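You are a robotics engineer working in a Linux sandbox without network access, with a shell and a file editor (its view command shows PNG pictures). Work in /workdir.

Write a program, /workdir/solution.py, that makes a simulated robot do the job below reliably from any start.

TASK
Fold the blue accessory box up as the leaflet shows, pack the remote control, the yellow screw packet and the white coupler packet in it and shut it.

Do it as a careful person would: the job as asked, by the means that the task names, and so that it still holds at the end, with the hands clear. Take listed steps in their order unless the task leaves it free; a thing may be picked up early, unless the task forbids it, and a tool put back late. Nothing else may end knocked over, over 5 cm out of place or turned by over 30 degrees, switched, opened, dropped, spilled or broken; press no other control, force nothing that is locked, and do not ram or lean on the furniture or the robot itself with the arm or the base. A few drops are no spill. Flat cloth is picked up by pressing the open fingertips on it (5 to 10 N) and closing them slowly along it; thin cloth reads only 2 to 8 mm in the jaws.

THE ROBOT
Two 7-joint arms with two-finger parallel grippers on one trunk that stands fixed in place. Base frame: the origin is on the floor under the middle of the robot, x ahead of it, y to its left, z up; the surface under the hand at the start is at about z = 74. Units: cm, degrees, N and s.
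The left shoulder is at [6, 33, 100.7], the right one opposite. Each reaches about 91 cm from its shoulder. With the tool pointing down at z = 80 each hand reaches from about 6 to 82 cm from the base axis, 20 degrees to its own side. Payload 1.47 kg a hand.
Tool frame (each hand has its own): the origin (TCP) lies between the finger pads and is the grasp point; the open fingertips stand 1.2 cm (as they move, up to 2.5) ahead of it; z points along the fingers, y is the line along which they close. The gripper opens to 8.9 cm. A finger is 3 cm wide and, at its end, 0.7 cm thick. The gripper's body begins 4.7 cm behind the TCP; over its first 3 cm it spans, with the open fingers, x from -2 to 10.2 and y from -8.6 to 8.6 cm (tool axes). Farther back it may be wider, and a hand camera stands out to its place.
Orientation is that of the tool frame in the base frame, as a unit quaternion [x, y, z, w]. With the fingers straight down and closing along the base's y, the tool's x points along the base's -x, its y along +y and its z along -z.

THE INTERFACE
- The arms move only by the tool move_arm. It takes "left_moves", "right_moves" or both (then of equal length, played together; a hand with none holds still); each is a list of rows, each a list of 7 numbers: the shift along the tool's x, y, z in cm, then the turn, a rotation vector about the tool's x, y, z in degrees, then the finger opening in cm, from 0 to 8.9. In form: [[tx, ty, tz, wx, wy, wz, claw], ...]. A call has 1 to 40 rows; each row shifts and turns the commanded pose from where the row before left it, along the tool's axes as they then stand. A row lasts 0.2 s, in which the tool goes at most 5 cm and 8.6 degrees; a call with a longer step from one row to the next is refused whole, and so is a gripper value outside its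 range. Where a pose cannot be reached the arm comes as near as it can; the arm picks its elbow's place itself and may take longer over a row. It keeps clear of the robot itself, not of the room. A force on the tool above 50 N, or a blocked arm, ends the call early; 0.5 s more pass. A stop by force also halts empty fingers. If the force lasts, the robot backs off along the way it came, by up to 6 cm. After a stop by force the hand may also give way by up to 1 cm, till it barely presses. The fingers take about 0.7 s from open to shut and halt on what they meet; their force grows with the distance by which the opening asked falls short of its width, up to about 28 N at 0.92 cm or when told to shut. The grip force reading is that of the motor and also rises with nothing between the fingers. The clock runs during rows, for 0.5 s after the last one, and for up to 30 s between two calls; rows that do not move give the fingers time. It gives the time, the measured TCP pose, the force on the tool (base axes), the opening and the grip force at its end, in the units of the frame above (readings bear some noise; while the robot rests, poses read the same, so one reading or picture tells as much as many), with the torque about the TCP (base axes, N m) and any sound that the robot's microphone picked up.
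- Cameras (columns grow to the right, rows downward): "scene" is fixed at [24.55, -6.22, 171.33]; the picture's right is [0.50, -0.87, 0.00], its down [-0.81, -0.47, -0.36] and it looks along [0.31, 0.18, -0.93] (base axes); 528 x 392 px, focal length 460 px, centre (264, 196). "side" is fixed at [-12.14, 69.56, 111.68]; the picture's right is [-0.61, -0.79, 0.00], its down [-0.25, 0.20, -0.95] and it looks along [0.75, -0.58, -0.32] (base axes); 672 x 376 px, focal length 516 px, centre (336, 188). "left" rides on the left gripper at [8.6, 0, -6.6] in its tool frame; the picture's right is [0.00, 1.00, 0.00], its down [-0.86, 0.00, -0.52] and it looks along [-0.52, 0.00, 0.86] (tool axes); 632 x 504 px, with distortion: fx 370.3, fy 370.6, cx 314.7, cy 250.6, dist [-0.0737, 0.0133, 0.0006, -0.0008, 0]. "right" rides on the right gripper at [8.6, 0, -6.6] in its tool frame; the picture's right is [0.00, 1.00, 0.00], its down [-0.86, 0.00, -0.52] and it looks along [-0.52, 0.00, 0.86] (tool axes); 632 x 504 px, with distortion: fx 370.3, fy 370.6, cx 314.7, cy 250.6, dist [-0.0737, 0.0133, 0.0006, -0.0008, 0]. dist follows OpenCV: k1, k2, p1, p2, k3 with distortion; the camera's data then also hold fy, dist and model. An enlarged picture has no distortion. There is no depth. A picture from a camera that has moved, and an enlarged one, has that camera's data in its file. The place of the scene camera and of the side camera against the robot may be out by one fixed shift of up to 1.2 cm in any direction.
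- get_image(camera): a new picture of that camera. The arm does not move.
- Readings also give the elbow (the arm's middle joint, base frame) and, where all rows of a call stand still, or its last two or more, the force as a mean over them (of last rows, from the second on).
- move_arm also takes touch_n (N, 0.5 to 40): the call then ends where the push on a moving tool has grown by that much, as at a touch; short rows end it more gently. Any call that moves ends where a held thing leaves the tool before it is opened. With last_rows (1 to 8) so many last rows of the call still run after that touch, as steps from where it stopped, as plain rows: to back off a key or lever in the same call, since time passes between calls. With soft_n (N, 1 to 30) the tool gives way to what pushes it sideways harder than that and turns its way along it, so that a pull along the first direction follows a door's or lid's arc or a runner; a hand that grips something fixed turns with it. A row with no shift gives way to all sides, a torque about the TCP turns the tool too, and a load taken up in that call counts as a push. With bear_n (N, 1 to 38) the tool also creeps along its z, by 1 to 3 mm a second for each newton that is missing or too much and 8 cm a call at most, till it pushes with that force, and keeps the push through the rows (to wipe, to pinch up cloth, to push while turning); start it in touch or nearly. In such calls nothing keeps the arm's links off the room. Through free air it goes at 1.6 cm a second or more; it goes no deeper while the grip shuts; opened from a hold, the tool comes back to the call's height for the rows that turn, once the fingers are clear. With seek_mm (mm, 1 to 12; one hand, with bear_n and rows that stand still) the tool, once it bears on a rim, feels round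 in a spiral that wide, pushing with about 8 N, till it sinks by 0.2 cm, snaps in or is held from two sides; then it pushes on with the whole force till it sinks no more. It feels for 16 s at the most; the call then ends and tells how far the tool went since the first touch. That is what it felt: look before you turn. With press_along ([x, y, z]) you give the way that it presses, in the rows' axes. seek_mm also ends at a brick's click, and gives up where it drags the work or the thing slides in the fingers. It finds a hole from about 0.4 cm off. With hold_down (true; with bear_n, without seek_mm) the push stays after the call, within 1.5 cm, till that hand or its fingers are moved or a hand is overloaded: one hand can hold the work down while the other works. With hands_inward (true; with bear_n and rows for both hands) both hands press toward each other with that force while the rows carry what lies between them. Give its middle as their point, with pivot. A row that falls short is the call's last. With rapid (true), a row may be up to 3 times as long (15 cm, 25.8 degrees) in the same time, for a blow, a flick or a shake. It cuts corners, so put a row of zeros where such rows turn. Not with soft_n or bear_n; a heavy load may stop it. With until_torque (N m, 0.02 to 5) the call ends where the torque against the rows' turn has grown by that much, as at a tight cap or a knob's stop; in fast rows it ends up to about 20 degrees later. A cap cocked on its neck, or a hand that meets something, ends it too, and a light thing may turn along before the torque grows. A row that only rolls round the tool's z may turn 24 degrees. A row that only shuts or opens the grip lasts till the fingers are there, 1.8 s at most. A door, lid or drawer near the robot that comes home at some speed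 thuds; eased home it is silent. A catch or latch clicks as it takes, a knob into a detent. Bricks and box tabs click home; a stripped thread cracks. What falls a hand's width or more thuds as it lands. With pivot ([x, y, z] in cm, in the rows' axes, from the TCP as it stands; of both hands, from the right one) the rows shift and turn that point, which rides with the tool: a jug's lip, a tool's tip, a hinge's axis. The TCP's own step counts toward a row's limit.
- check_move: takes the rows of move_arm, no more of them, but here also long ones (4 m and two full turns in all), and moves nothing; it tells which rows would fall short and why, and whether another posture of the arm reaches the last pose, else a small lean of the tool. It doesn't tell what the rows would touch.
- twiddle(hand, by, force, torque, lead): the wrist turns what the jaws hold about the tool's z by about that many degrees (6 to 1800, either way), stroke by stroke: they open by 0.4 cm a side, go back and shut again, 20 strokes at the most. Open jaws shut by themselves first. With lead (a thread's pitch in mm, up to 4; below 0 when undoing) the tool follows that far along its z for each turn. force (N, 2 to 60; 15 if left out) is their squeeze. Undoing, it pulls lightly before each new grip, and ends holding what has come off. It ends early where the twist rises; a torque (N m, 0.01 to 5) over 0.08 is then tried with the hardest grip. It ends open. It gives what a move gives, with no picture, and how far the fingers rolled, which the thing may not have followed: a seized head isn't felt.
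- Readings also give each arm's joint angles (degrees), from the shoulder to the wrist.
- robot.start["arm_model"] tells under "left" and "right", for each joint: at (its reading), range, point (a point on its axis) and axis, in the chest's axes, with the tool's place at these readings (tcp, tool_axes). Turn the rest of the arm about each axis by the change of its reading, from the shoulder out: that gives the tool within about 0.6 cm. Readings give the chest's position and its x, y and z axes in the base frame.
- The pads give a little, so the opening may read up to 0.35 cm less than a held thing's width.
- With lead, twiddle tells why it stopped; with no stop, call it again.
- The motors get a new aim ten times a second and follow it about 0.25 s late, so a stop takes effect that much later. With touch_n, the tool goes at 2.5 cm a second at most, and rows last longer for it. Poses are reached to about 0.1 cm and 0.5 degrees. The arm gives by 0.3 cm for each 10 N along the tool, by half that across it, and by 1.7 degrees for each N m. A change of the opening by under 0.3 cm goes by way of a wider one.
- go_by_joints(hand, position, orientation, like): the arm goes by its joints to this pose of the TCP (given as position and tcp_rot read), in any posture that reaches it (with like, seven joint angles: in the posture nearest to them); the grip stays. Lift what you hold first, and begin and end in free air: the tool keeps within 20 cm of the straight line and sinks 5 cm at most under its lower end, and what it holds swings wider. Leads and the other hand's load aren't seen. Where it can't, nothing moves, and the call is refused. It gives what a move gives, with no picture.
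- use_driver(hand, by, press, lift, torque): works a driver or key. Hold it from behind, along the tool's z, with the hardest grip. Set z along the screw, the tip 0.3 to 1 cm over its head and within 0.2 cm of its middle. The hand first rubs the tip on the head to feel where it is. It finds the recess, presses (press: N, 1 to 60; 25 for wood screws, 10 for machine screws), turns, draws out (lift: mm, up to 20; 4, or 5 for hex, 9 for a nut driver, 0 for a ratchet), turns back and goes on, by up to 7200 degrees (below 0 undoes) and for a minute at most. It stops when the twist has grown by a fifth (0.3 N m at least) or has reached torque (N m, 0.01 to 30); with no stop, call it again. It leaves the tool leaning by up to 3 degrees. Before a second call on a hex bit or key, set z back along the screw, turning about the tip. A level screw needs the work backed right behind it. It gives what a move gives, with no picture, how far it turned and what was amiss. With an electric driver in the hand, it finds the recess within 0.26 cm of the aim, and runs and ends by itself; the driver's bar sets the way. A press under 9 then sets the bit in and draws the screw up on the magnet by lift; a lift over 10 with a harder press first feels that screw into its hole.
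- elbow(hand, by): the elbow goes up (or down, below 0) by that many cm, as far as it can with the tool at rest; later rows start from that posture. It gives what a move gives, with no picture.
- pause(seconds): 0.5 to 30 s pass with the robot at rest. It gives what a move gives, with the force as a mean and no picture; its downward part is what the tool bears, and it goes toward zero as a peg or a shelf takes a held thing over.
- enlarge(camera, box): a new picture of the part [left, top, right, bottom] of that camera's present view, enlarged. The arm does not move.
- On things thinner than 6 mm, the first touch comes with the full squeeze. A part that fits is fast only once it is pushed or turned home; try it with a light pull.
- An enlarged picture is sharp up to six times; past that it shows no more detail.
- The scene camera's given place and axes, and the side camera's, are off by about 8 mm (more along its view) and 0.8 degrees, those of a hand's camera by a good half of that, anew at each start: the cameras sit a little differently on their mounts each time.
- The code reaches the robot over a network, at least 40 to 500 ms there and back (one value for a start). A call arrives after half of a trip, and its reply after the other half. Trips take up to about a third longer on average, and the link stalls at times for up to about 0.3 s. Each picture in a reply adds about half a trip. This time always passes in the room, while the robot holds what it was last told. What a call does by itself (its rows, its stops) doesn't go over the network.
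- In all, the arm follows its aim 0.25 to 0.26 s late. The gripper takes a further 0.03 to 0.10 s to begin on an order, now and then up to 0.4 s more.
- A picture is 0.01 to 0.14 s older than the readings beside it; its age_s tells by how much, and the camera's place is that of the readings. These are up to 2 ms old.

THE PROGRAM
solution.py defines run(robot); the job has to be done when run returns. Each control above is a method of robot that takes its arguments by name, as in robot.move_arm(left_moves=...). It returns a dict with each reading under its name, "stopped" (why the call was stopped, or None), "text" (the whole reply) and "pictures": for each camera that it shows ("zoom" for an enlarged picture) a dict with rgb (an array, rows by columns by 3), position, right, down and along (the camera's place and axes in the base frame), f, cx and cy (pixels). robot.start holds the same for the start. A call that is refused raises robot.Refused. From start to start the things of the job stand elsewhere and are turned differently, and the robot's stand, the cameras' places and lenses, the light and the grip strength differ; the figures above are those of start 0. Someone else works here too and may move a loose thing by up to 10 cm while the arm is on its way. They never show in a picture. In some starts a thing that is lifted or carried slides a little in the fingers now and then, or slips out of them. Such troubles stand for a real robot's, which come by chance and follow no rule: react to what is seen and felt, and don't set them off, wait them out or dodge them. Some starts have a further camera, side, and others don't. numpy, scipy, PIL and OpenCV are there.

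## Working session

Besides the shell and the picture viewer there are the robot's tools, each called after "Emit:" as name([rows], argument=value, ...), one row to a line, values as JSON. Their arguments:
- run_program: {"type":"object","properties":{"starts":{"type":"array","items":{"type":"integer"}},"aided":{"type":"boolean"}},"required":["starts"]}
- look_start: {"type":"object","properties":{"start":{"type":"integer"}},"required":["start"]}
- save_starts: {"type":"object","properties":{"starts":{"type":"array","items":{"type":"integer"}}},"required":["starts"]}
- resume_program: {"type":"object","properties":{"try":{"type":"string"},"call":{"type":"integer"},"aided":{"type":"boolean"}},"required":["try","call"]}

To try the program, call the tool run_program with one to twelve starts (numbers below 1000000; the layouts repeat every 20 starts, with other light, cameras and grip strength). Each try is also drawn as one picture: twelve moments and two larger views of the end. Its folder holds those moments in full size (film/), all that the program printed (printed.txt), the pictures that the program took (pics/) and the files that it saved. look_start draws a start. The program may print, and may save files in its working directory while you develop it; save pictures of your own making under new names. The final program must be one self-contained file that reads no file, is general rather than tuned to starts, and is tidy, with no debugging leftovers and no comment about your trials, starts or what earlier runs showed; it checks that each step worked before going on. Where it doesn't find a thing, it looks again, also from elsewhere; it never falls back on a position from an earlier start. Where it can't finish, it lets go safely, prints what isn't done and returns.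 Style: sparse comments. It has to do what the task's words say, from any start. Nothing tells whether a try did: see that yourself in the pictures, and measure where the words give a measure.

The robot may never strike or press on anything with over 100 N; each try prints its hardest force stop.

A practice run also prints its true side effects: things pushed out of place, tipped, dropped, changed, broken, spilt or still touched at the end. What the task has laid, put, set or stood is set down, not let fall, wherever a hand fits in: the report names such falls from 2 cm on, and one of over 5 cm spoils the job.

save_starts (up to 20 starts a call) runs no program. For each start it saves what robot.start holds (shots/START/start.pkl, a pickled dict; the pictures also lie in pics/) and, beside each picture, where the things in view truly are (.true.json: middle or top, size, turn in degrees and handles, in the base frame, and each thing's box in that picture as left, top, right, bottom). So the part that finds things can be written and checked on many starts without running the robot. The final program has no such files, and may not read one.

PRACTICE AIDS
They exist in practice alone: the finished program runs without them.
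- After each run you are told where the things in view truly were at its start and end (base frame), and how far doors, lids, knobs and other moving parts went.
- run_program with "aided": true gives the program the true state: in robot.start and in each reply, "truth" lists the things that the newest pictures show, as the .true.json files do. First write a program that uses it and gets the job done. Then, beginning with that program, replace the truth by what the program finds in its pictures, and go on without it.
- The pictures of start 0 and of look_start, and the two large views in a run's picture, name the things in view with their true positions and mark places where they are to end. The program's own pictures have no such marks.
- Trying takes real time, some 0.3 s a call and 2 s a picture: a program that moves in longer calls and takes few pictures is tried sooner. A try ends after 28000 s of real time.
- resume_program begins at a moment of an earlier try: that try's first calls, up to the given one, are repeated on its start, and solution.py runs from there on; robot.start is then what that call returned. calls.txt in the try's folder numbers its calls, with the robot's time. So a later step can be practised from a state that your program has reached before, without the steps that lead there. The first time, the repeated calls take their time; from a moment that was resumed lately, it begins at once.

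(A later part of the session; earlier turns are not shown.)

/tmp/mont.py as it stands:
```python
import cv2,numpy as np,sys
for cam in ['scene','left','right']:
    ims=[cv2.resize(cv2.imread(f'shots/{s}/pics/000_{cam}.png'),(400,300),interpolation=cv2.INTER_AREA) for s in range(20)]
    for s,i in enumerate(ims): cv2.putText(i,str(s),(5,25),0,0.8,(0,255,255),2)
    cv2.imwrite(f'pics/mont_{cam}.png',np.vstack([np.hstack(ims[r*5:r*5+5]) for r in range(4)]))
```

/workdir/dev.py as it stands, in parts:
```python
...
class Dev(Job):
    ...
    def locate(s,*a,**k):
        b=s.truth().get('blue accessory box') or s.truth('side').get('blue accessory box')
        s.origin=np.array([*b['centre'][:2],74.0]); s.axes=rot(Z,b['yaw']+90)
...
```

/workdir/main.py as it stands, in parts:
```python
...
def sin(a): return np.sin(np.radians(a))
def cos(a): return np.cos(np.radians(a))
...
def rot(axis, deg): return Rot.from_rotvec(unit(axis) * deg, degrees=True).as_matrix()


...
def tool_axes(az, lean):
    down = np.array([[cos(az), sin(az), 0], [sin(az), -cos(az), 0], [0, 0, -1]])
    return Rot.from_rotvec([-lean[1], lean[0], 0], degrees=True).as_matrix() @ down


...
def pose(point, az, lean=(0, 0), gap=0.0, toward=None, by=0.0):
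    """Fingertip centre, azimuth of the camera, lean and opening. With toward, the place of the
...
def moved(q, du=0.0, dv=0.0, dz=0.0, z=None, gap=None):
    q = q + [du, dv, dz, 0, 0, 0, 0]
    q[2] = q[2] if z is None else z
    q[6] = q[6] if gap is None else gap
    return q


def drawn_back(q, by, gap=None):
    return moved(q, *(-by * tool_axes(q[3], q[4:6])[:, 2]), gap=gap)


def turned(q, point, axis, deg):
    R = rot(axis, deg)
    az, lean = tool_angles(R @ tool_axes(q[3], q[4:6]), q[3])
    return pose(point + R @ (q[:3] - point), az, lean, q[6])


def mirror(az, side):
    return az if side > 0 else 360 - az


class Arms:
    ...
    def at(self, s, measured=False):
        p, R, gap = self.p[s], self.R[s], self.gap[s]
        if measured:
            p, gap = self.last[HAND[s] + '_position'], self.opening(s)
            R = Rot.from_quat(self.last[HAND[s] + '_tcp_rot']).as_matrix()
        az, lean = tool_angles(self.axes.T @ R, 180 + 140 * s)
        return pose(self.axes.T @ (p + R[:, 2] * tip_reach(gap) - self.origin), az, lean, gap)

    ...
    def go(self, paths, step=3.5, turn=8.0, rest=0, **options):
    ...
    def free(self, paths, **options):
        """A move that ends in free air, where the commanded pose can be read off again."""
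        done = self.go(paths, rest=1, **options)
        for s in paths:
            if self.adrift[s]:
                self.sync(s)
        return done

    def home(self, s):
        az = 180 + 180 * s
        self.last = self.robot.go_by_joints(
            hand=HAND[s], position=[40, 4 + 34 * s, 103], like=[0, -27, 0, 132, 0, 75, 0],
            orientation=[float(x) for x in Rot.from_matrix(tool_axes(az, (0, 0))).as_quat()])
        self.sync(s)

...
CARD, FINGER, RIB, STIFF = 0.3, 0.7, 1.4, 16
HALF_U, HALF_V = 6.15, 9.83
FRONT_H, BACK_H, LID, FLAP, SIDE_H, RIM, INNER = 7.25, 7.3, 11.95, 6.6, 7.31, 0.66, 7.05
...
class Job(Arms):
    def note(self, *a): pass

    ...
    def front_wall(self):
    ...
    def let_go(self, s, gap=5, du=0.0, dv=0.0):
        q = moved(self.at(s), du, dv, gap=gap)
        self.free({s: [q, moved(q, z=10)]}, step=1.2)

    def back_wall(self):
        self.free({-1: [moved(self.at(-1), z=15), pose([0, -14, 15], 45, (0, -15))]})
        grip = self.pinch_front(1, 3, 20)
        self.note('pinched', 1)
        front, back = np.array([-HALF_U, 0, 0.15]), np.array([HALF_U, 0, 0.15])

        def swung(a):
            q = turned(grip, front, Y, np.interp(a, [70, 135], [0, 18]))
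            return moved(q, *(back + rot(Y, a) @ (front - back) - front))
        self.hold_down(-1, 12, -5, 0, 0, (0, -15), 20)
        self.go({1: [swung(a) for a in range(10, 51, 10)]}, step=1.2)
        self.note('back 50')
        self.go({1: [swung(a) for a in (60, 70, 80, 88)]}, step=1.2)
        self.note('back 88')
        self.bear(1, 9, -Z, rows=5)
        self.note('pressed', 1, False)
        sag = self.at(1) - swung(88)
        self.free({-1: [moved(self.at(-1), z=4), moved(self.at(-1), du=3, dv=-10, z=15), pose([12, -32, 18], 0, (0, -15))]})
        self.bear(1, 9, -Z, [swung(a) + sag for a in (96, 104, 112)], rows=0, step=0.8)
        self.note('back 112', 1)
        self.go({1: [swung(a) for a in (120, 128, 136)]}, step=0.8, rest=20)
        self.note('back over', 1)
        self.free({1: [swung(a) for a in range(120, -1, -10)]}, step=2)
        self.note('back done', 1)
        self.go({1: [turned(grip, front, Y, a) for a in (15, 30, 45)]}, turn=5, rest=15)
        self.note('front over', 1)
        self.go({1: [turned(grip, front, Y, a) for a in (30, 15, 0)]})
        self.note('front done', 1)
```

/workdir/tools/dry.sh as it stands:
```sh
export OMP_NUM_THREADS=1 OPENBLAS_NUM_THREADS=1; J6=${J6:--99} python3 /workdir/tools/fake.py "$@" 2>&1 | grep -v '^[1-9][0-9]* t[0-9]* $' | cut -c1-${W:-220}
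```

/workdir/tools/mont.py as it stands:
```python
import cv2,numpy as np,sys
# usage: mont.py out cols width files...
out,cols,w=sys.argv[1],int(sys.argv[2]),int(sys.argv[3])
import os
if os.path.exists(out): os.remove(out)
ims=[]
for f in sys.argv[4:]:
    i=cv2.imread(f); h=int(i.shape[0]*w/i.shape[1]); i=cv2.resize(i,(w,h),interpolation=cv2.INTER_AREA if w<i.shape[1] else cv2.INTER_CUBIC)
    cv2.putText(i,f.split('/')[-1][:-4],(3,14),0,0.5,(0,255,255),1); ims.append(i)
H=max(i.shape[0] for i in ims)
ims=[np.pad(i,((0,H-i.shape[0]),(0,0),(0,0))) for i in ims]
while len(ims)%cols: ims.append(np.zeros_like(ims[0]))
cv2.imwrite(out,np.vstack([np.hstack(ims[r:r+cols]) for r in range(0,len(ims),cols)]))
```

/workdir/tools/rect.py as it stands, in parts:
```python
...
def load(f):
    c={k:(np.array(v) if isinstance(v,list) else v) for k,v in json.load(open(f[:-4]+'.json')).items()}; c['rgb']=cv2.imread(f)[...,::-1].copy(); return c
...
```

```bash
cd /workdir && python3 - <<'E'
s=open('main.py').read()
s=s.replace("self.free({-1: [moved(self.at(-1), z=15), pose([0, -14, 15], 45, (0, -15))]})","self.free({-1: [moved(self.at(-1), z=15), pose([-4, -22, 16], 60, (0, -15)), pose([10, -18, 15], 0, (0, -15))]})")
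open('main.py','w').write(s)
E
sh tools/dry.sh 0
```

```text
0 t89 
```

Emit:
resume_program(try="024_start0", call=21, aided=true)

```text
start 0: the program ran to its end; ended at 97 s after 29 calls; force stops 0; side effects: accessory box front is still touched; picture: runs/028_start0/film.png
truly, at the start (base frame, cm): blue accessory box middle [38.7, 15.6, 74.1], turned -89.0 degrees; remote control middle [59.8, -2.4, 75.8], turned -82.0 degrees; blue accessory box inside top [39.1, 15.6, 74.3], turned -89.0 degrees; yellow screw packet middle [60.9, -9.7, 75.8], turned -82.0 degrees; white coupler packet middle [62.0, -17.1, 75.8], turned -82.0 degrees; blue accessory box left outer wall middle [38.4, 29.1, 74.1], turned to 0.0 degrees (shut 90.0, open 0.0); blue accessory box back wall middle [48.5, 15.8, 74.1], turned to -0.0 degrees (shut 90.0, open 0.0); blue accessory box left back ear middle [48.1, 28.1, 74.1], turned to 0.0 degrees (shut 90.0, open 0.0); blue accessory box left wall top middle [38.3, 33.1, 74.1], turned to 0.0 degrees (shut 90.0, open 0.0); blue accessory box front wall middle [28.9, 15.4, 74.1], turned to 0.0 degrees (shut 90.0, open 0.0); blue accessory box left front ear middle [28.7, 27.7, 74.1], turned to -0.0 degrees (shut 90.0, open 0.0); blue accessory box left inner wall middle [38.2, 37.0, 74.1], turned to 0.0 degrees (shut 90.0, open 0.0); blue accessory box lid middle [58.1, 16.0, 74.1], turned to -0.0 degrees (shut 90.0, open 0.0); blue accessory box right inner wall middle [39.1, -5.8, 74.1], turned to 0.0 degrees (shut 90.0, open 0.0); blue accessory box left lid wing middle [57.9, 27.5, 74.1], turned to 0.0 degrees (shut 90.0, open 0.0); red t-shirt middle [37.0, -37.0, 77.3]
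truly, at the end (base frame, cm): blue accessory box middle [38.8, 15.7, 74.1], turned -88.0 degrees; remote control middle [60.0, -2.6, 75.8], turned -82.0 degrees; blue accessory box inside top [39.2, 15.7, 74.3], turned -88.0 degrees; yellow screw packet middle [61.0, -9.9, 75.8], turned -82.0 degrees; white coupler packet middle [62.0, -17.3, 75.8], turned -82.0 degrees; blue accessory box front wall middle [32.7, 15.5, 77.8], turned to 90.5 degrees (shut 90.0, open 0.0); blue accessory box left front ear middle [32.2, 27.7, 77.7], turned to -1.3 degrees (shut 90.0, open 0.0); blue accessory box left outer wall middle [38.3, 29.2, 74.2], turned to 0.0 degrees (shut 90.0, open 0.0); blue accessory box back wall middle [46.8, 16.0, 77.3], turned to 59.9 degrees (shut 90.0, open 0.0); blue accessory box left wall top middle [38.2, 33.2, 74.2], turned to 0.0 degrees (shut 90.0, open 0.0); blue accessory box right front ear middle [33.1, 3.2, 77.7], turned to -1.3 degrees (shut 90.0, open 0.0); blue accessory box left back ear middle [46.3, 28.3, 77.2], turned to 0.1 degrees (shut 90.0, open 0.0); blue accessory box right outer wall middle [39.4, 2.2, 74.2], turned to 0.0 degrees (shut 90.0, open 0.0); blue accessory box left inner wall middle [38.0, 37.1, 74.2], turned to 0.0 degrees (shut 90.0, open 0.0); blue accessory box lid middle [51.7, 16.2, 85.6], turned to -0.1 degrees (shut 90.0, open 0.0); blue accessory box left lid wing middle [51.2, 27.6, 85.7], turned to 0.1 degrees (shut 90.0, open 0.0)
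truly, parts that move: blue accessory box left outer wall turns from 90 (shut) to 0 (open) degrees: 0 at the start, -0.8 to 0.1 on the way, 0 at the end; blue accessory box back wall turns from 90 (shut) to 0 (open) degrees: -0 at the start, -0 to 136.3 on the way, 59.9 at the end; blue accessory box left back ear turns from 90 (shut) to 0 (open) degrees: 0 at the start, 0 to 0.1 on the way, 0.1 at the end; blue accessory box left wall top turns from 90 (shut) to 0 (open) degrees: 0 at the start, 0 to 0 on the way, 0 at the end; blue accessory box front wall turns from 90 (shut) to 0 (open) degrees: 0 at the start, -30.5 to 135.9 on the way, 90.5 at the end; blue accessory box left front ear turns from 90 (shut) to 0 (open) degrees: -0 at the start, -1.9 to -0 on the way, -1.3 at the end; blue accessory box left inner wall turns from 90 (shut) to 0 (open) degrees: 0 at the start, 0 to 0 on the way, 0 at the end; blue accessory box lid turns from 90 (shut) to 0 (open) degrees: -0 at the start, -0.1 to 2.7 on the way, -0.1 at the end
[25] pinched: l[-5.94  3.03  3.35] F[-0.2  0.   0.4] g0.3 fw=90 box[0.2 0.1 0.2] y0 t0
[29] held: r[12.05 -4.82  0.3 ] F[-1.1 -1.6 18. ] g0.0 
[30] back 50: l[-1.51  3.04 12.75] F[-1.8 -0.4 -0.2] g0.3 r[12.05 -4.81  0.31] F[-0.9 -1.9 18.3] g0.0 fw=41 bw=49 box[2.4 0.1 4.9] y0 t49
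[32] back 88: l[ 6.28  3.04 15.65] F[-2.6  2.9 -2.8] g0.3 r[12.06 -4.81  0.3 ] F[-2.6 -1.2 20.1] g0.0 fw=8 bw=88 box[6.2 0.1 6.3] y0 t88
[36] pressed: l[ 6.46  3.03 15.66] F[-2.5  3.2  5.1] g0.3 
[38] back 112: l[11.87  2.85 15.32] F[-0.6 -2.4  7.6] g0.3 bw=102 box[ 9.9 -0.   6.2] y-1 t102
[41] back over: l[16.01  3.14 11.61] F[-0.3  0.6  4.5] g0.2 fw=-30 l=3 bw=136 box[10.3  0.1  4.5] y0 t139
[44] back done: l[-6.28  2.92  3.35] F[-1.  -0.6  9.3] g0.2 fw=90 bw=60 box[-0.1  0.   0.1] y0 t0
[46] front over: l[-3.96  3.05  2.38] F[-1.9 -0.1  8.1] g0.2 fw=136 lfe=-2 bw=60 rfe=-2 box[-0.1  0.1  0.1] y0 t0
[49] front done: l[-6.09  3.03  3.35] F[-1.9 -0.2  7.3] g0.2 fw=90 bw=60 box[0.  0.1 0.1] y0 t0
```

View /workdir/runs/028_start0/film.png

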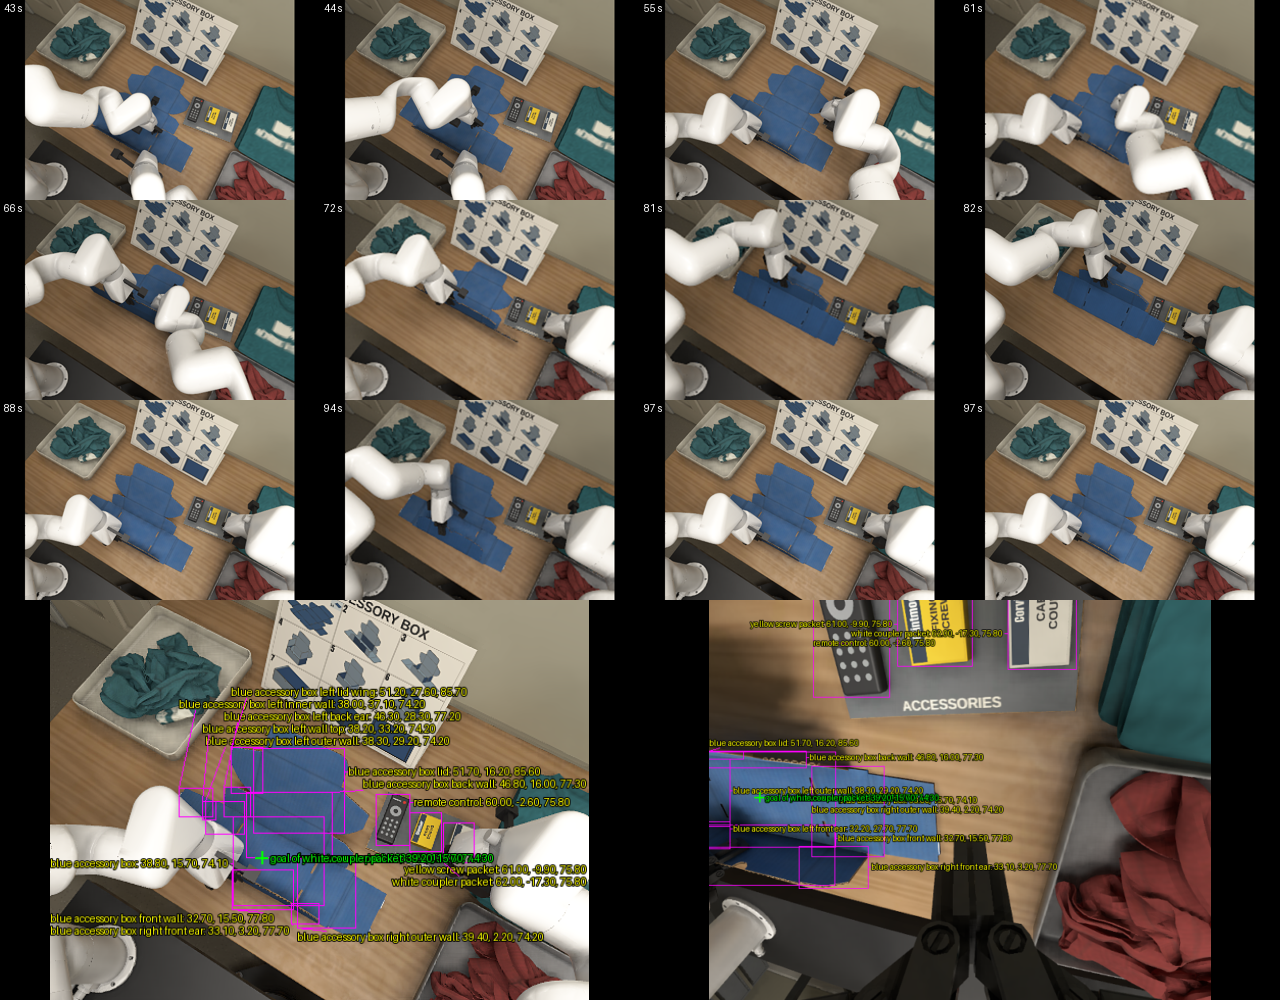

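```bash
cd /workdir && python3 tools/mont.py /tmp/m.png 2 600 runs/028_start0/z0*.png; cat runs/028_start0/calls.txt | cut -c1-100 | tail -32
```

```text
19 42.4 s move_arm
20 43.4 s move_arm
21 44.4 s move_arm
22 44.5 s get_image
23 48.4 s move_arm
24 52.6 s move_arm
25 54.6 s move_arm
26 54.8 s get_image
27 57.5 s move_arm
28 59.7 s move_arm
29 61.2 s move_arm
30 63.9 s move_arm
31 64.0 s get_image
32 66.3 s move_arm
33 66.4 s get_image
34 66.6 s get_image
35 66.8 s enlarge
36 68.7 s move_arm
37 72.2 s move_arm
38 74.6 s move_arm
39 74.7 s get_image
40 74.9 s enlarge
41 81.4 s move_arm
42 81.6 s get_image
43 81.9 s enlarge
44 88.0 s move_arm
45 88.1 s get_image
46 94.2 s move_arm
47 94.3 s get_image
48 94.5 s enlarge
49 97.1 s move_arm
50 97.3 s get_image
```

View /tmp/m.png

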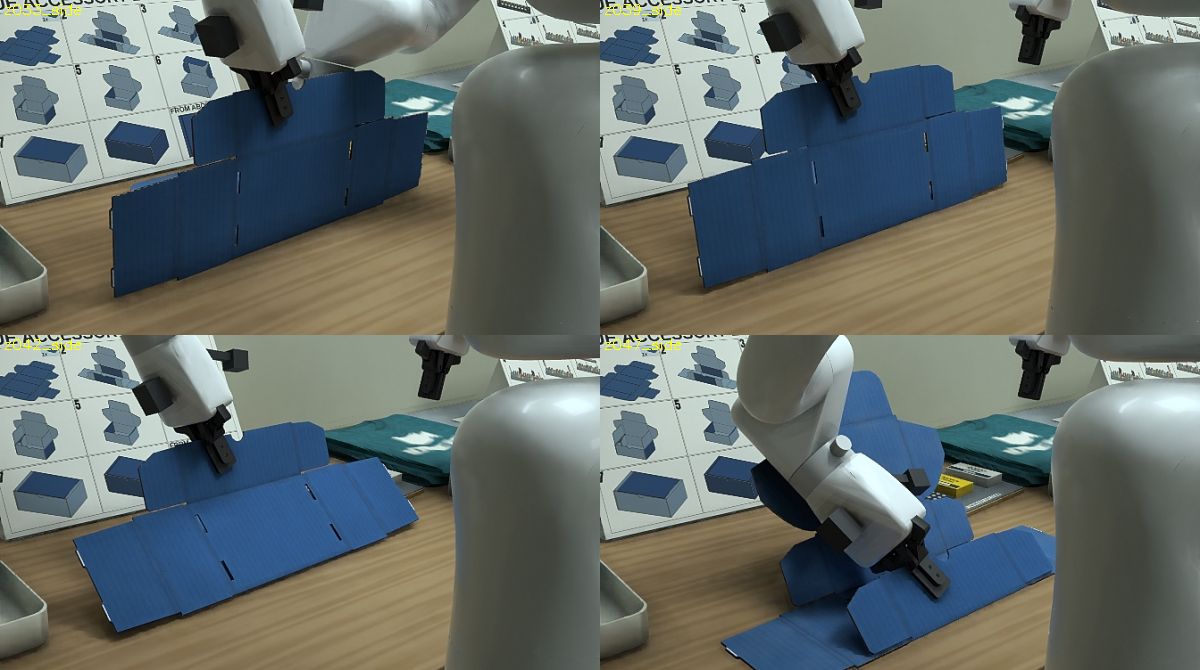

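```bash
cd /workdir
cat >> main.py <<'E'

    def ear(self, s, wall, stand, az, lean, top=150):
        up, inward = np.array([wall * cos(stand), 0, sin(stand)]), np.array([-wall * sin(stand), 0, cos(stand)])
        x, y, _ = tool_axes(az, lean).T

        def push(a, r=4.0, off=0.0):
            out = s * Y * sin(a) - inward * cos(a)
            p = [wall * HALF_U, s * 9.5, 0.15] + np.interp(a, [0, 90], [3.5, 2]) * up + r * (s * Y * cos(a) + inward * sin(a))
            return pose(p + out * (off + 0.15 + 1.5 * abs(x @ out) + FINGER * abs(y @ out)), az, lean)
        start = push(0, 4, 1.2)
        self.free({s: [drawn_back(start, 14), start]})
        self.note('ear start', s)
        self.go({s: [push(a) for a in range(0, 91, 15)]}, step=1.2)
        self.note('ear 90', s)
        self.go({s: [push(a) for a in (105, 120, 135, top)]}, step=1, rest=8)
        self.note('ear over', s)
        self.free({s: [push(a) for a in (130, 110, 90, 70)] + [drawn_back(push(70), 12)]}, step=2)
        self.note('ear done', s)
E
cat > solution.py <<'E'
import sys,os; sys.path.insert(0,'/workdir')
from dev import *
def run(robot):
    j=Dev(robot,49); j.shots={t:[('scene',(0,-10,4),14)] for t in('ear start','ear over')}
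    if os.environ.get('FAKE'): j.home(1); j.home(-1); j.locate(); j.front_wall(); j.back_wall()
    j.locate(); j.gap[1]=0
    j.ear(-1,1,62,0,(20,-40))
    j.ear(-1,-1,90,0,(0,-25))
E
sh tools/dry.sh 0
```

```text
0 t111 
```

Emit:
resume_program(try="028_start0", call=49, aided=true)

```text
start 0: the program ran to its end; ended at 122 s after 21 calls; force stops 0; side effects: accessory box front is still touched; picture: runs/029_start0/film.png
truly, at the start (base frame, cm): blue accessory box middle [38.7, 15.6, 74.1], turned -89.0 degrees; remote control middle [59.8, -2.4, 75.8], turned -82.0 degrees; blue accessory box inside top [39.1, 15.6, 74.3], turned -89.0 degrees; yellow screw packet middle [60.9, -9.7, 75.8], turned -82.0 degrees; white coupler packet middle [62.0, -17.1, 75.8], turned -82.0 degrees; blue accessory box left outer wall middle [38.4, 29.1, 74.1], turned to 0.0 degrees (shut 90.0, open 0.0); blue accessory box back wall middle [48.5, 15.8, 74.1], turned to -0.0 degrees (shut 90.0, open 0.0); blue accessory box left back ear middle [48.1, 28.1, 74.1], turned to 0.0 degrees (shut 90.0, open 0.0); blue accessory box left wall top middle [38.3, 33.1, 74.1], turned to 0.0 degrees (shut 90.0, open 0.0); blue accessory box front wall middle [28.9, 15.4, 74.1], turned to 0.0 degrees (shut 90.0, open 0.0); blue accessory box left front ear middle [28.7, 27.7, 74.1], turned to -0.0 degrees (shut 90.0, open 0.0); blue accessory box left inner wall middle [38.2, 37.0, 74.1], turned to 0.0 degrees (shut 90.0, open 0.0); blue accessory box lid middle [58.1, 16.0, 74.1], turned to -0.0 degrees (shut 90.0, open 0.0); blue accessory box right inner wall middle [39.1, -5.8, 74.1], turned to 0.0 degrees (shut 90.0, open 0.0); blue accessory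 box left lid wing middle [57.9, 27.5, 74.1], turned to 0.0 degrees (shut 90.0, open 0.0); red t-shirt middle [37.0, -37.0, 77.3]
truly, at the end (base frame, cm): blue accessory box middle [39.0, 15.8, 74.2], turned -88.0 degrees; remote control middle [59.9, -2.5, 75.8], turned -82.0 degrees; blue accessory box inside top [39.4, 15.8, 74.3], turned -88.0 degrees; yellow screw packet middle [60.9, -9.9, 75.8], turned -82.0 degrees; white coupler packet middle [62.0, -17.3, 75.8], turned -82.0 degrees; blue accessory box front wall middle [32.8, 15.6, 77.8], turned to 90.0 degrees (shut 90.0, open 0.0); blue accessory box left front ear middle [32.3, 27.8, 77.7], turned to -1.2 degrees (shut 90.0, open 0.0); blue accessory box left outer wall middle [38.4, 29.3, 74.2], turned to 0.6 degrees (shut 90.0, open 0.0); blue accessory box back wall middle [46.2, 16.1, 77.7], turned to 73.4 degrees (shut 90.0, open 0.0); blue accessory box right front ear middle [35.9, 5.8, 77.7], turned to 80.7 degrees (shut 90.0, open 0.0); blue accessory box right lid wing middle [49.2, 4.8, 87.0], turned to 1.4 degrees (shut 90.0, open 0.0); blue accessory box right wall top middle [39.6, -1.7, 74.2], turned to 0.1 degrees (shut 90.0, open 0.0); blue accessory box right back ear middle [44.4, 4.9, 78.2], turned to 53.0 degrees (shut 90.0, open 0.0); blue accessory box right inner wall middle [39.8, -5.6, 74.3], turned to 0.0 degrees (shut 90.0, open 0.0); blue accessory box left back ear middle [45.6, 28.3, 77.5], turned to 0.1 degrees (shut 90.0, open 0.0); blue accessory box left wall top middle [38.3, 33.3, 74.2], turned to 0.0 degrees (shut 90.0, open 0.0)
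truly, parts that move: blue accessory box left outer wall turns from 90 (shut) to 0 (open) degrees: 0 at the start, -1.9 to 2.1 on the way, 0.6 at the end; blue accessory box back wall turns from 90 (shut) to 0 (open) degrees: -0 at the start, -0 to 136.7 on the way, 73.4 at the end; blue accessory box left back ear turns from 90 (shut) to 0 (open) degrees: 0 at the start, -0.4 to 0.1 on the way, 0.1 at the end; blue accessory box left wall top turns from 90 (shut) to 0 (open) degrees: 0 at the start, 0 to 0 on the way, 0 at the end; blue accessory box front wall turns from 90 (shut) to 0 (open) degrees: 0 at the start, -31.1 to 136.4 on the way, 90 at the end; blue accessory box left front ear turns from 90 (shut) to 0 (open) degrees: -0 at the start, -2.5 to -0 on the way, -1.2 at the end; blue accessory box left inner wall turns from 90 (shut) to 0 (open) degrees: 0 at the start, 0 to 0 on the way, 0 at the end; blue accessory box lid turns from 90 (shut) to 0 (open) degrees: -0 at the start, -0.3 to 2.4 on the way, 1.6 at the end
[51] ear start: r[ 10.28 -13.59   1.67] F[-0.4 -0.7  0.2] g0.0 fw=90 bw=60 box[0.  0.  0.1] y0 t0
[54] ear 90: r[  4.16 -11.24   3.74] F[  1.8 -12.9  -0.5] g0.0 rbe=59 fw=98 rlw=-4 bw=93 low=2 box[0.4 0.8 1. ] y4 t8
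[56] ear over: r[ 5.01 -8.14  3.4 ] F[  4.4 -16.4   1.8] g0.0 rbe=97 fw=97 rlw=12 bw=92 low=2 l=2 box[0.4 1.3 0.8] y6 t6
[59] ear done: r[  8.14 -19.42  12.22] F[-0.2  0.8  0.1] g0.0 fw=90 bw=74 rbe=53 box[0.2 0.3 0.2] y0 t0
[61] ear start: r[ -8.77 -13.48   3.66] F[ 0.3 -0.9 -0.7] g0.0 fw=90 bw=74 rbe=53 box[0.2 0.2 0.2] y0 t0
[64] ear 90: r[ -2.   -10.36   2.07] F[-0.3 -1.3  1. ] g0.0 rfe=89 fw=90 rbe=53 bw=74 box[0.2 0.2 0.2] y0 t0
[66] ear over: r[-2.43 -7.01  2.06] F[ 0.8 -0.7 -0. ] g0.0 rfe=146 fw=90 rbe=53 bw=74 box[0.2 0.2 0.1] y0 t0
[69] ear done: r[ -2.76 -17.23  13.23] F[ 0.2 -0.4  0.2] g0.0 fw=90 bw=73 rfe=81 rbe=53 box[0.2 0.2 0.1] y0 t0
```

```bash
cd /workdir && python3 tools/mont.py /tmp/m.png 3 450 runs/029_start0/z0*.png; ls runs/029_start0/film
```

```text
00_43s.png
01_55s.png
02_60s.png
03_72s.png
04_88s.png
05_94s.png
06_100s.png
07_103s.png
08_110s.png
09_116s.png
10_119s.png
11_122s.png
```

View /tmp/m.png

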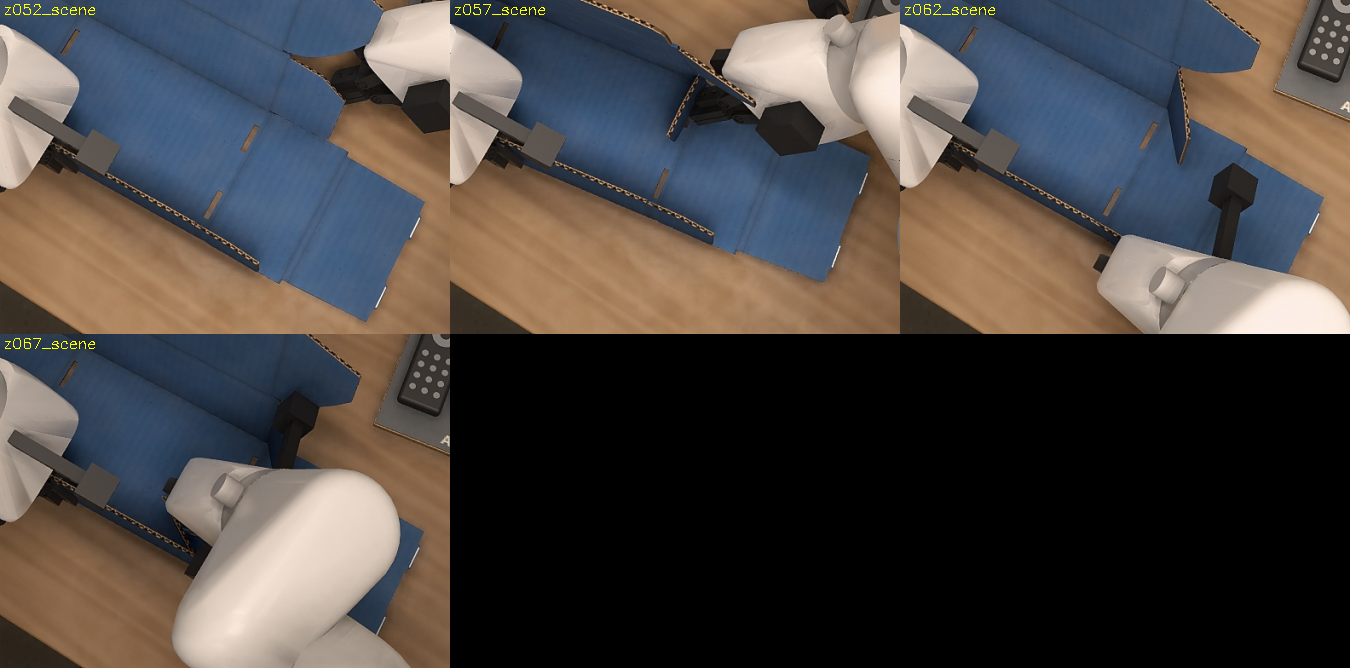

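```bash
cd /workdir
python3 - <<'E'
s=open('main.py').read()
s=s[:s.index("    def ear(self")]
s+='''    def ear(self, s, wall):
        back = wall > 0

        def push(a, stand=90, off=0.0):
            up, inward = np.array([wall * cos(stand), 0, sin(stand)]), np.array([-wall * sin(stand), 0, cos(stand)])
            az = mirror(180 if back else 360, s)
            lean = (np.interp(a, [0, 20, 70], [10, 0, -15]), s * np.interp(a, [60, 150], [48, 36])) if back else (0, 25 * s)
            x, y, _ = tool_axes(az, lean).T
            out = s * Y * sin(a) - inward * cos(a)
            p = [wall * HALF_U, s * 9.5, 0.15] + np.interp(a, [0, 70], [3.2, 2]) * up + 4 * (s * Y * cos(a) + inward * sin(a))
            return pose(p + out * (off + 0.15 + 1.5 * abs(x @ out) + FINGER * abs(y @ out)), az, lean)

        start = push(0, 58, 0.8) if back else push(0, 90, 1.2)
        self.free({s: [drawn_back(start, 15), start]})
        self.note('ear start', s)
        self.go({s: [push(a, np.interp(a, [0, 45, 90], [82, 88, 82]) if back else 90) for a in range(0, 91, 15)]}, step=1.2)
        self.note('ear 90', s)
        self.go({s: [push(a, np.interp(a, [90, 150], [82, 68]) if back else 90) for a in (105, 120, 135, 150, 160)]}, step=1, rest=8)
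        self.note('ear over', s)
        self.free({s: [push(a, 80) for a in (130, 110, 90, 70)] + [drawn_back(push(70, 80), 12)]}, step=2)
        self.note('ear done', s)

    def side(self, s, grip):
        crease, roll, pivot = np.array([0, s * HALF_V, 0.15]), 28, np.array([0, -s * 14.0, 0])
        slack = turned(grip, np.array([-HALF_U, 0, 0.15]), Y, -14)

        def holder(r, q=slack):
            return turned(q, pivot, s * X, r)

        def hook(r, a, lean, out=0.0):
            base = pivot + rot(s * X, r) @ (crease - pivot)
            edge = base + (15.2 + out) * (s * Y * cos(a) + Z * sin(a))
            return drawn_back(pose(edge, 180 + 180 * s, (0, s * lean), 0, Z, RIB), -2.5)
        self.free({-s: [slack, holder(roll / 2), holder(roll)], s: pose([0, s * 36, 22], 180 + 180 * s, (0, s * 45))})
        self.note('rolled')
        self.free({s: [hook(roll, 18, 45, 3), hook(roll, 18, 45)]})
        self.note('hooked')
        plan = [(roll, 30, 45), (21, 38, 45), (14, 46, 42), (7, 54, 38), (0, 62, 32)]
        self.go({-s: [holder(r) for r, _, _ in plan], s: [hook(*p) for p in plan]}, step=1.5)
        self.note('side 60')
        self.go({-s: moved(grip, dz=-0.15)})
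        rim = crease + [0, -s * 0.5, SIDE_H + 0.3]

        def press(a, r, lean, gap):
            return pose(rim + r * (Z * cos(a) - s * Y * sin(a)), 180 + 180 * s, (0, s * lean), gap, -s * Y, gap / 2 + FINGER * cos(a))
        self.go({s: [press(-35, 5.5, 30, 0), press(0, 5, 25, 0)]}, step=1.2)
        self.note('side 90')
        self.go({s: [press(30, 5, 25, 3), press(60, 5, 22, 6)]}, step=1.0)
        self.note('roll 60')
        self.go({s: [press(80, 5, 15, 6.5), press(100, 4.5, 8, 6)]}, step=1.0)
        self.note('roll 100')
        for z, gap in ((4.6, 4.5), (3.6, 3.2), (3, 2), (3, 0)):
            self.go({s: pose(crease + [0, s * 0.2, z], 180 + 180 * s, (0, 0), gap, s * Y, max(gap, 1) / 2)}, step=0.5, rest=3)
            self.note('squeezed', s)
        self.let_go(s, 4)
        self.note('side done', s)
'''
open('main.py','w').write(s)
E
cat > solution.py <<'E'
import sys,os; sys.path.insert(0,'/workdir')
from dev import *
def run(robot):
    j=Dev(robot,49); j.shots={t:[('scene',(0,-10,7),15)] for t in('hooked','side 90','roll 100','side done')}
    if os.environ.get('FAKE'): j.home(1); j.home(-1); j.locate(); j.front_wall(); j.back_wall()
    j.locate(); j.gap[1]=0; grip=moved(j.at(1),z=3.4)
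    j.ear(-1,-1); j.ear(-1,1); j.side(-1,grip)
E
sh tools/dry.sh 0
```

```text
0 t142 ear:279 rJ1=175; ear:281 rJ1=175; side:295 lJ4=181; side:300 lJ4=181
```

```bash
cd /workdir && python3 - <<'E'
import json,numpy as np,pickle
np.set_printoptions(precision=0,suppress=True,linewidth=200)
print(pickle.load(open('shots/0/start.pkl','rb'))['arm_model']['left']['range'])
for n in range(20):
    T={}
    for c in('scene','side','left','right'):
        try:
            for t in json.load(open(f'shots/{n}/pics/000_{c}.true.json'))['things']: T[t['name']]=t
        except FileNotFoundError: pass
    b=T['blue accessory box']; o=f"{n} box{np.array(b['centre'][:2])} {b['yaw']+90:.0f}"
    for k in('remote control','yellow screw packet','white coupler packet'):
        if k in T: o+=f" {k[0]}{np.array(T[k]['centre'][:2])}"; y=T[k]['yaw']
    print(o,y)
E
python3 tools/mont.py /tmp/m.png 5 380 $(for i in $(seq 0 19); do echo shots/$i/pics/000_scene.png; done)
```

```text
[[-175.0, 175.0], [-116.0, 118.0], [-175.0, 175.0], [-3.0, 181.0], [-175.0, 175.0], [-95.0, 178.0], [-175.0, 175.0]]
0 box[39. 16.] 1 r[60. -2.] y[ 61. -10.] w[ 62. -17.] -82.0
1 box[41. 16.] 5 r[72. -8.] y[ 64. -10.] w[ 57. -11.] -171.0
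2 box[49.  8.] 3 r[ 65. -12.] y[ 65. -20.] w[ 66. -27.] -89.0
3 box[35. 18.] 16 r[68. -3.] y[61. -3.] w[54. -3.] 178.0
4 box[36. 15.] 0 r[56. -8.] y[ 56. -16.] w[ 56. -23.] -90.0
5 box[34. 22.] 22 r[58.  2.] y[59. -5.] w[ 59. -12.] -85.0
6 box[47. 23.] 16 r[73.  8.] y[74.  0.] w[75. -7.] -85.0
7 box[42. 27.] 3 r[61.  2.] y[61. -6.] w[ 61. -13.] -90.0
8 box[48. 27.] -4 r[66.  2.] y[66. -6.] w[ 66. -13.] -90.0
9 box[53. 10.] -3 r[ 65. -19.] y[ 72. -20.] w[ 80. -21.] -8.0
10 box[36. 19.] 10 r[56. -3.] y[ 56. -11.] w[ 56. -18.] -90.0
11 box[48. 17.] 5 r[66. -8.] y[ 66. -16.] w[ 66. -23.] -90.0
12 box[46. 20.] -14 r[61. -3.] y[ 61. -11.] w[ 61. -18.] -90.0
13 box[48. 12.] -9 r[ 66. -13.] y[ 66. -21.] w[ 66. -28.] -90.0
14 box[43.  7.] 15 r[ 66. -13.] y[ 65. -20.] w[ 65. -28.] -92.0
15 box[42. 23.] -11 r[59. -6.] y[66. -6.] w[74. -6.] 2.0
16 box[46. 15.] -11 r[69. -8.] y[ 69. -15.] w[ 70. -23.] -88.0
17 box[40. 15.] 6 r[ 56. -11.] y[64. -9.] w[71. -8.] 13.0
18 box[37. 17.] 14 r[60.  2.] y[59. -5.] w[ 59. -13.] -93.0
19 box[44. 15.] 13 r[ 69. -10.] y[ 69. -17.] w[ 68. -25.] -95.0
```

View /tmp/m.png

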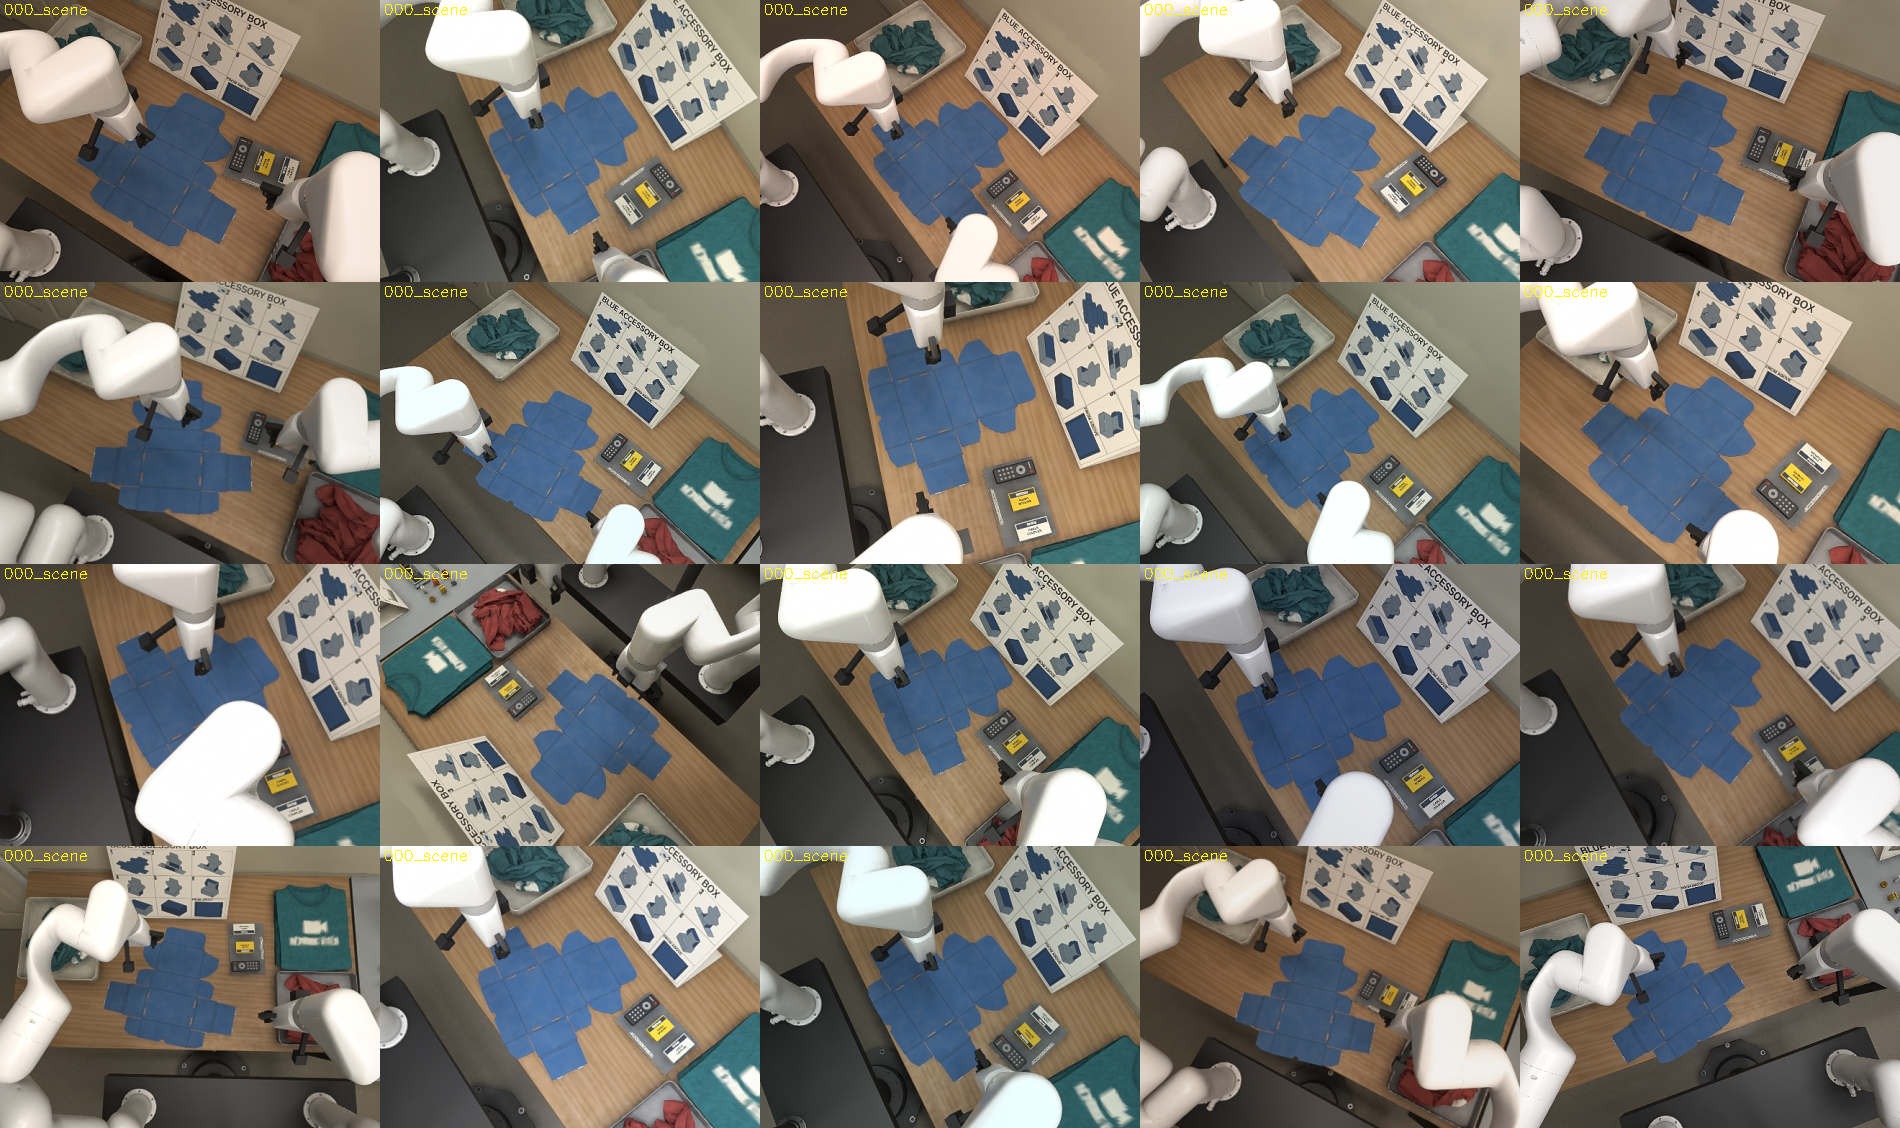

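```bash
cd /workdir && python3 - <<'E'
s=open('main.py').read()
s=s.replace("    def ear(self, s, wall):",'''    def carry(self, s, shift, turn):
        q = self.at(s)
        goal = moved(turned(q, np.zeros(3), Z, turn), *shift)
        self.go({s: [moved(q, dz=0.6), moved(goal, dz=0.6), goal]}, step=2, turn=4)
        self.origin, self.axes = self.origin + self.axes @ [*shift, 0], self.axes @ rot(Z, turn)

    def ear(self, s, wall):''')
s=s.replace("np.array([0, s * HALF_V, 0.15]), 28,","np.array([0, s * HALF_V, 0.15]), 24,").replace("[(roll, 30, 45), (21, 38, 45), (14, 46, 42), (7, 54, 38), (0, 62, 32)]","[(roll, 28, 45), (18, 36, 45), (12, 45, 42), (6, 54, 38), (0, 62, 32)]").replace("hook(roll, 18, 45, 3), hook(roll, 18, 45)","hook(roll, 14, 45, 3), hook(roll, 14, 45)")
open('main.py','w').write(s)
E
cat > solution.py <<'E'
import sys,os; sys.path.insert(0,'/workdir')
from dev import *
def run(robot):
    j=Dev(robot,49); j.shots={t:[('scene',(0,-10,7),15)] for t in('hooked','side 90','roll 100','side done')}
    if os.environ.get('FAKE'): j.home(1); j.home(-1); j.locate(); j.front_wall(); j.back_wall()
    j.locate(); j.gap[1]=0; j.carry(1,(4,-3),-12); grip=moved(j.at(1),z=3.4); j.home(-1)
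    j.ear(-1,-1); j.ear(-1,1); j.home(-1); j.side(-1,grip)
E
sh tools/dry.sh 0
```

```text
0 t148 ear:281 rJ7=-175; ear:283 rJ7=-175; ear:283 rjump32; ear:283 rsw-102; ear:285 rJ7=-175; ear:285 rsw-114; ear:287 rJ7=-175; ear:287 rsw-119
```

```bash
cd /workdir && python3 - <<'E'
s=open('main.py').read()
s=s.replace("az = mirror(180 if back else 360, s)","az = mirror(375 if back else 360, s)")
s=s.replace("(np.interp(a, [0, 20, 70], [10, 0, -15]), s * np.interp(a, [60, 150], [48, 36]))","(np.interp(a, [0, 15, 45], [8, -6, -15]), s * 52)")
s=s.replace("+ 4 * (s * Y * cos(a) + inward * sin(a))","+ np.interp(a, [30, 70], [4.4, 4]) * (s * Y * cos(a) + inward * sin(a))")
s=s.replace("[0, 70], [3.2, 2]","[0, 70], [3.4, 2.2]")
open('main.py','w').write(s)
E
sh tools/dry.sh 0
```

```text
0 t145 
```

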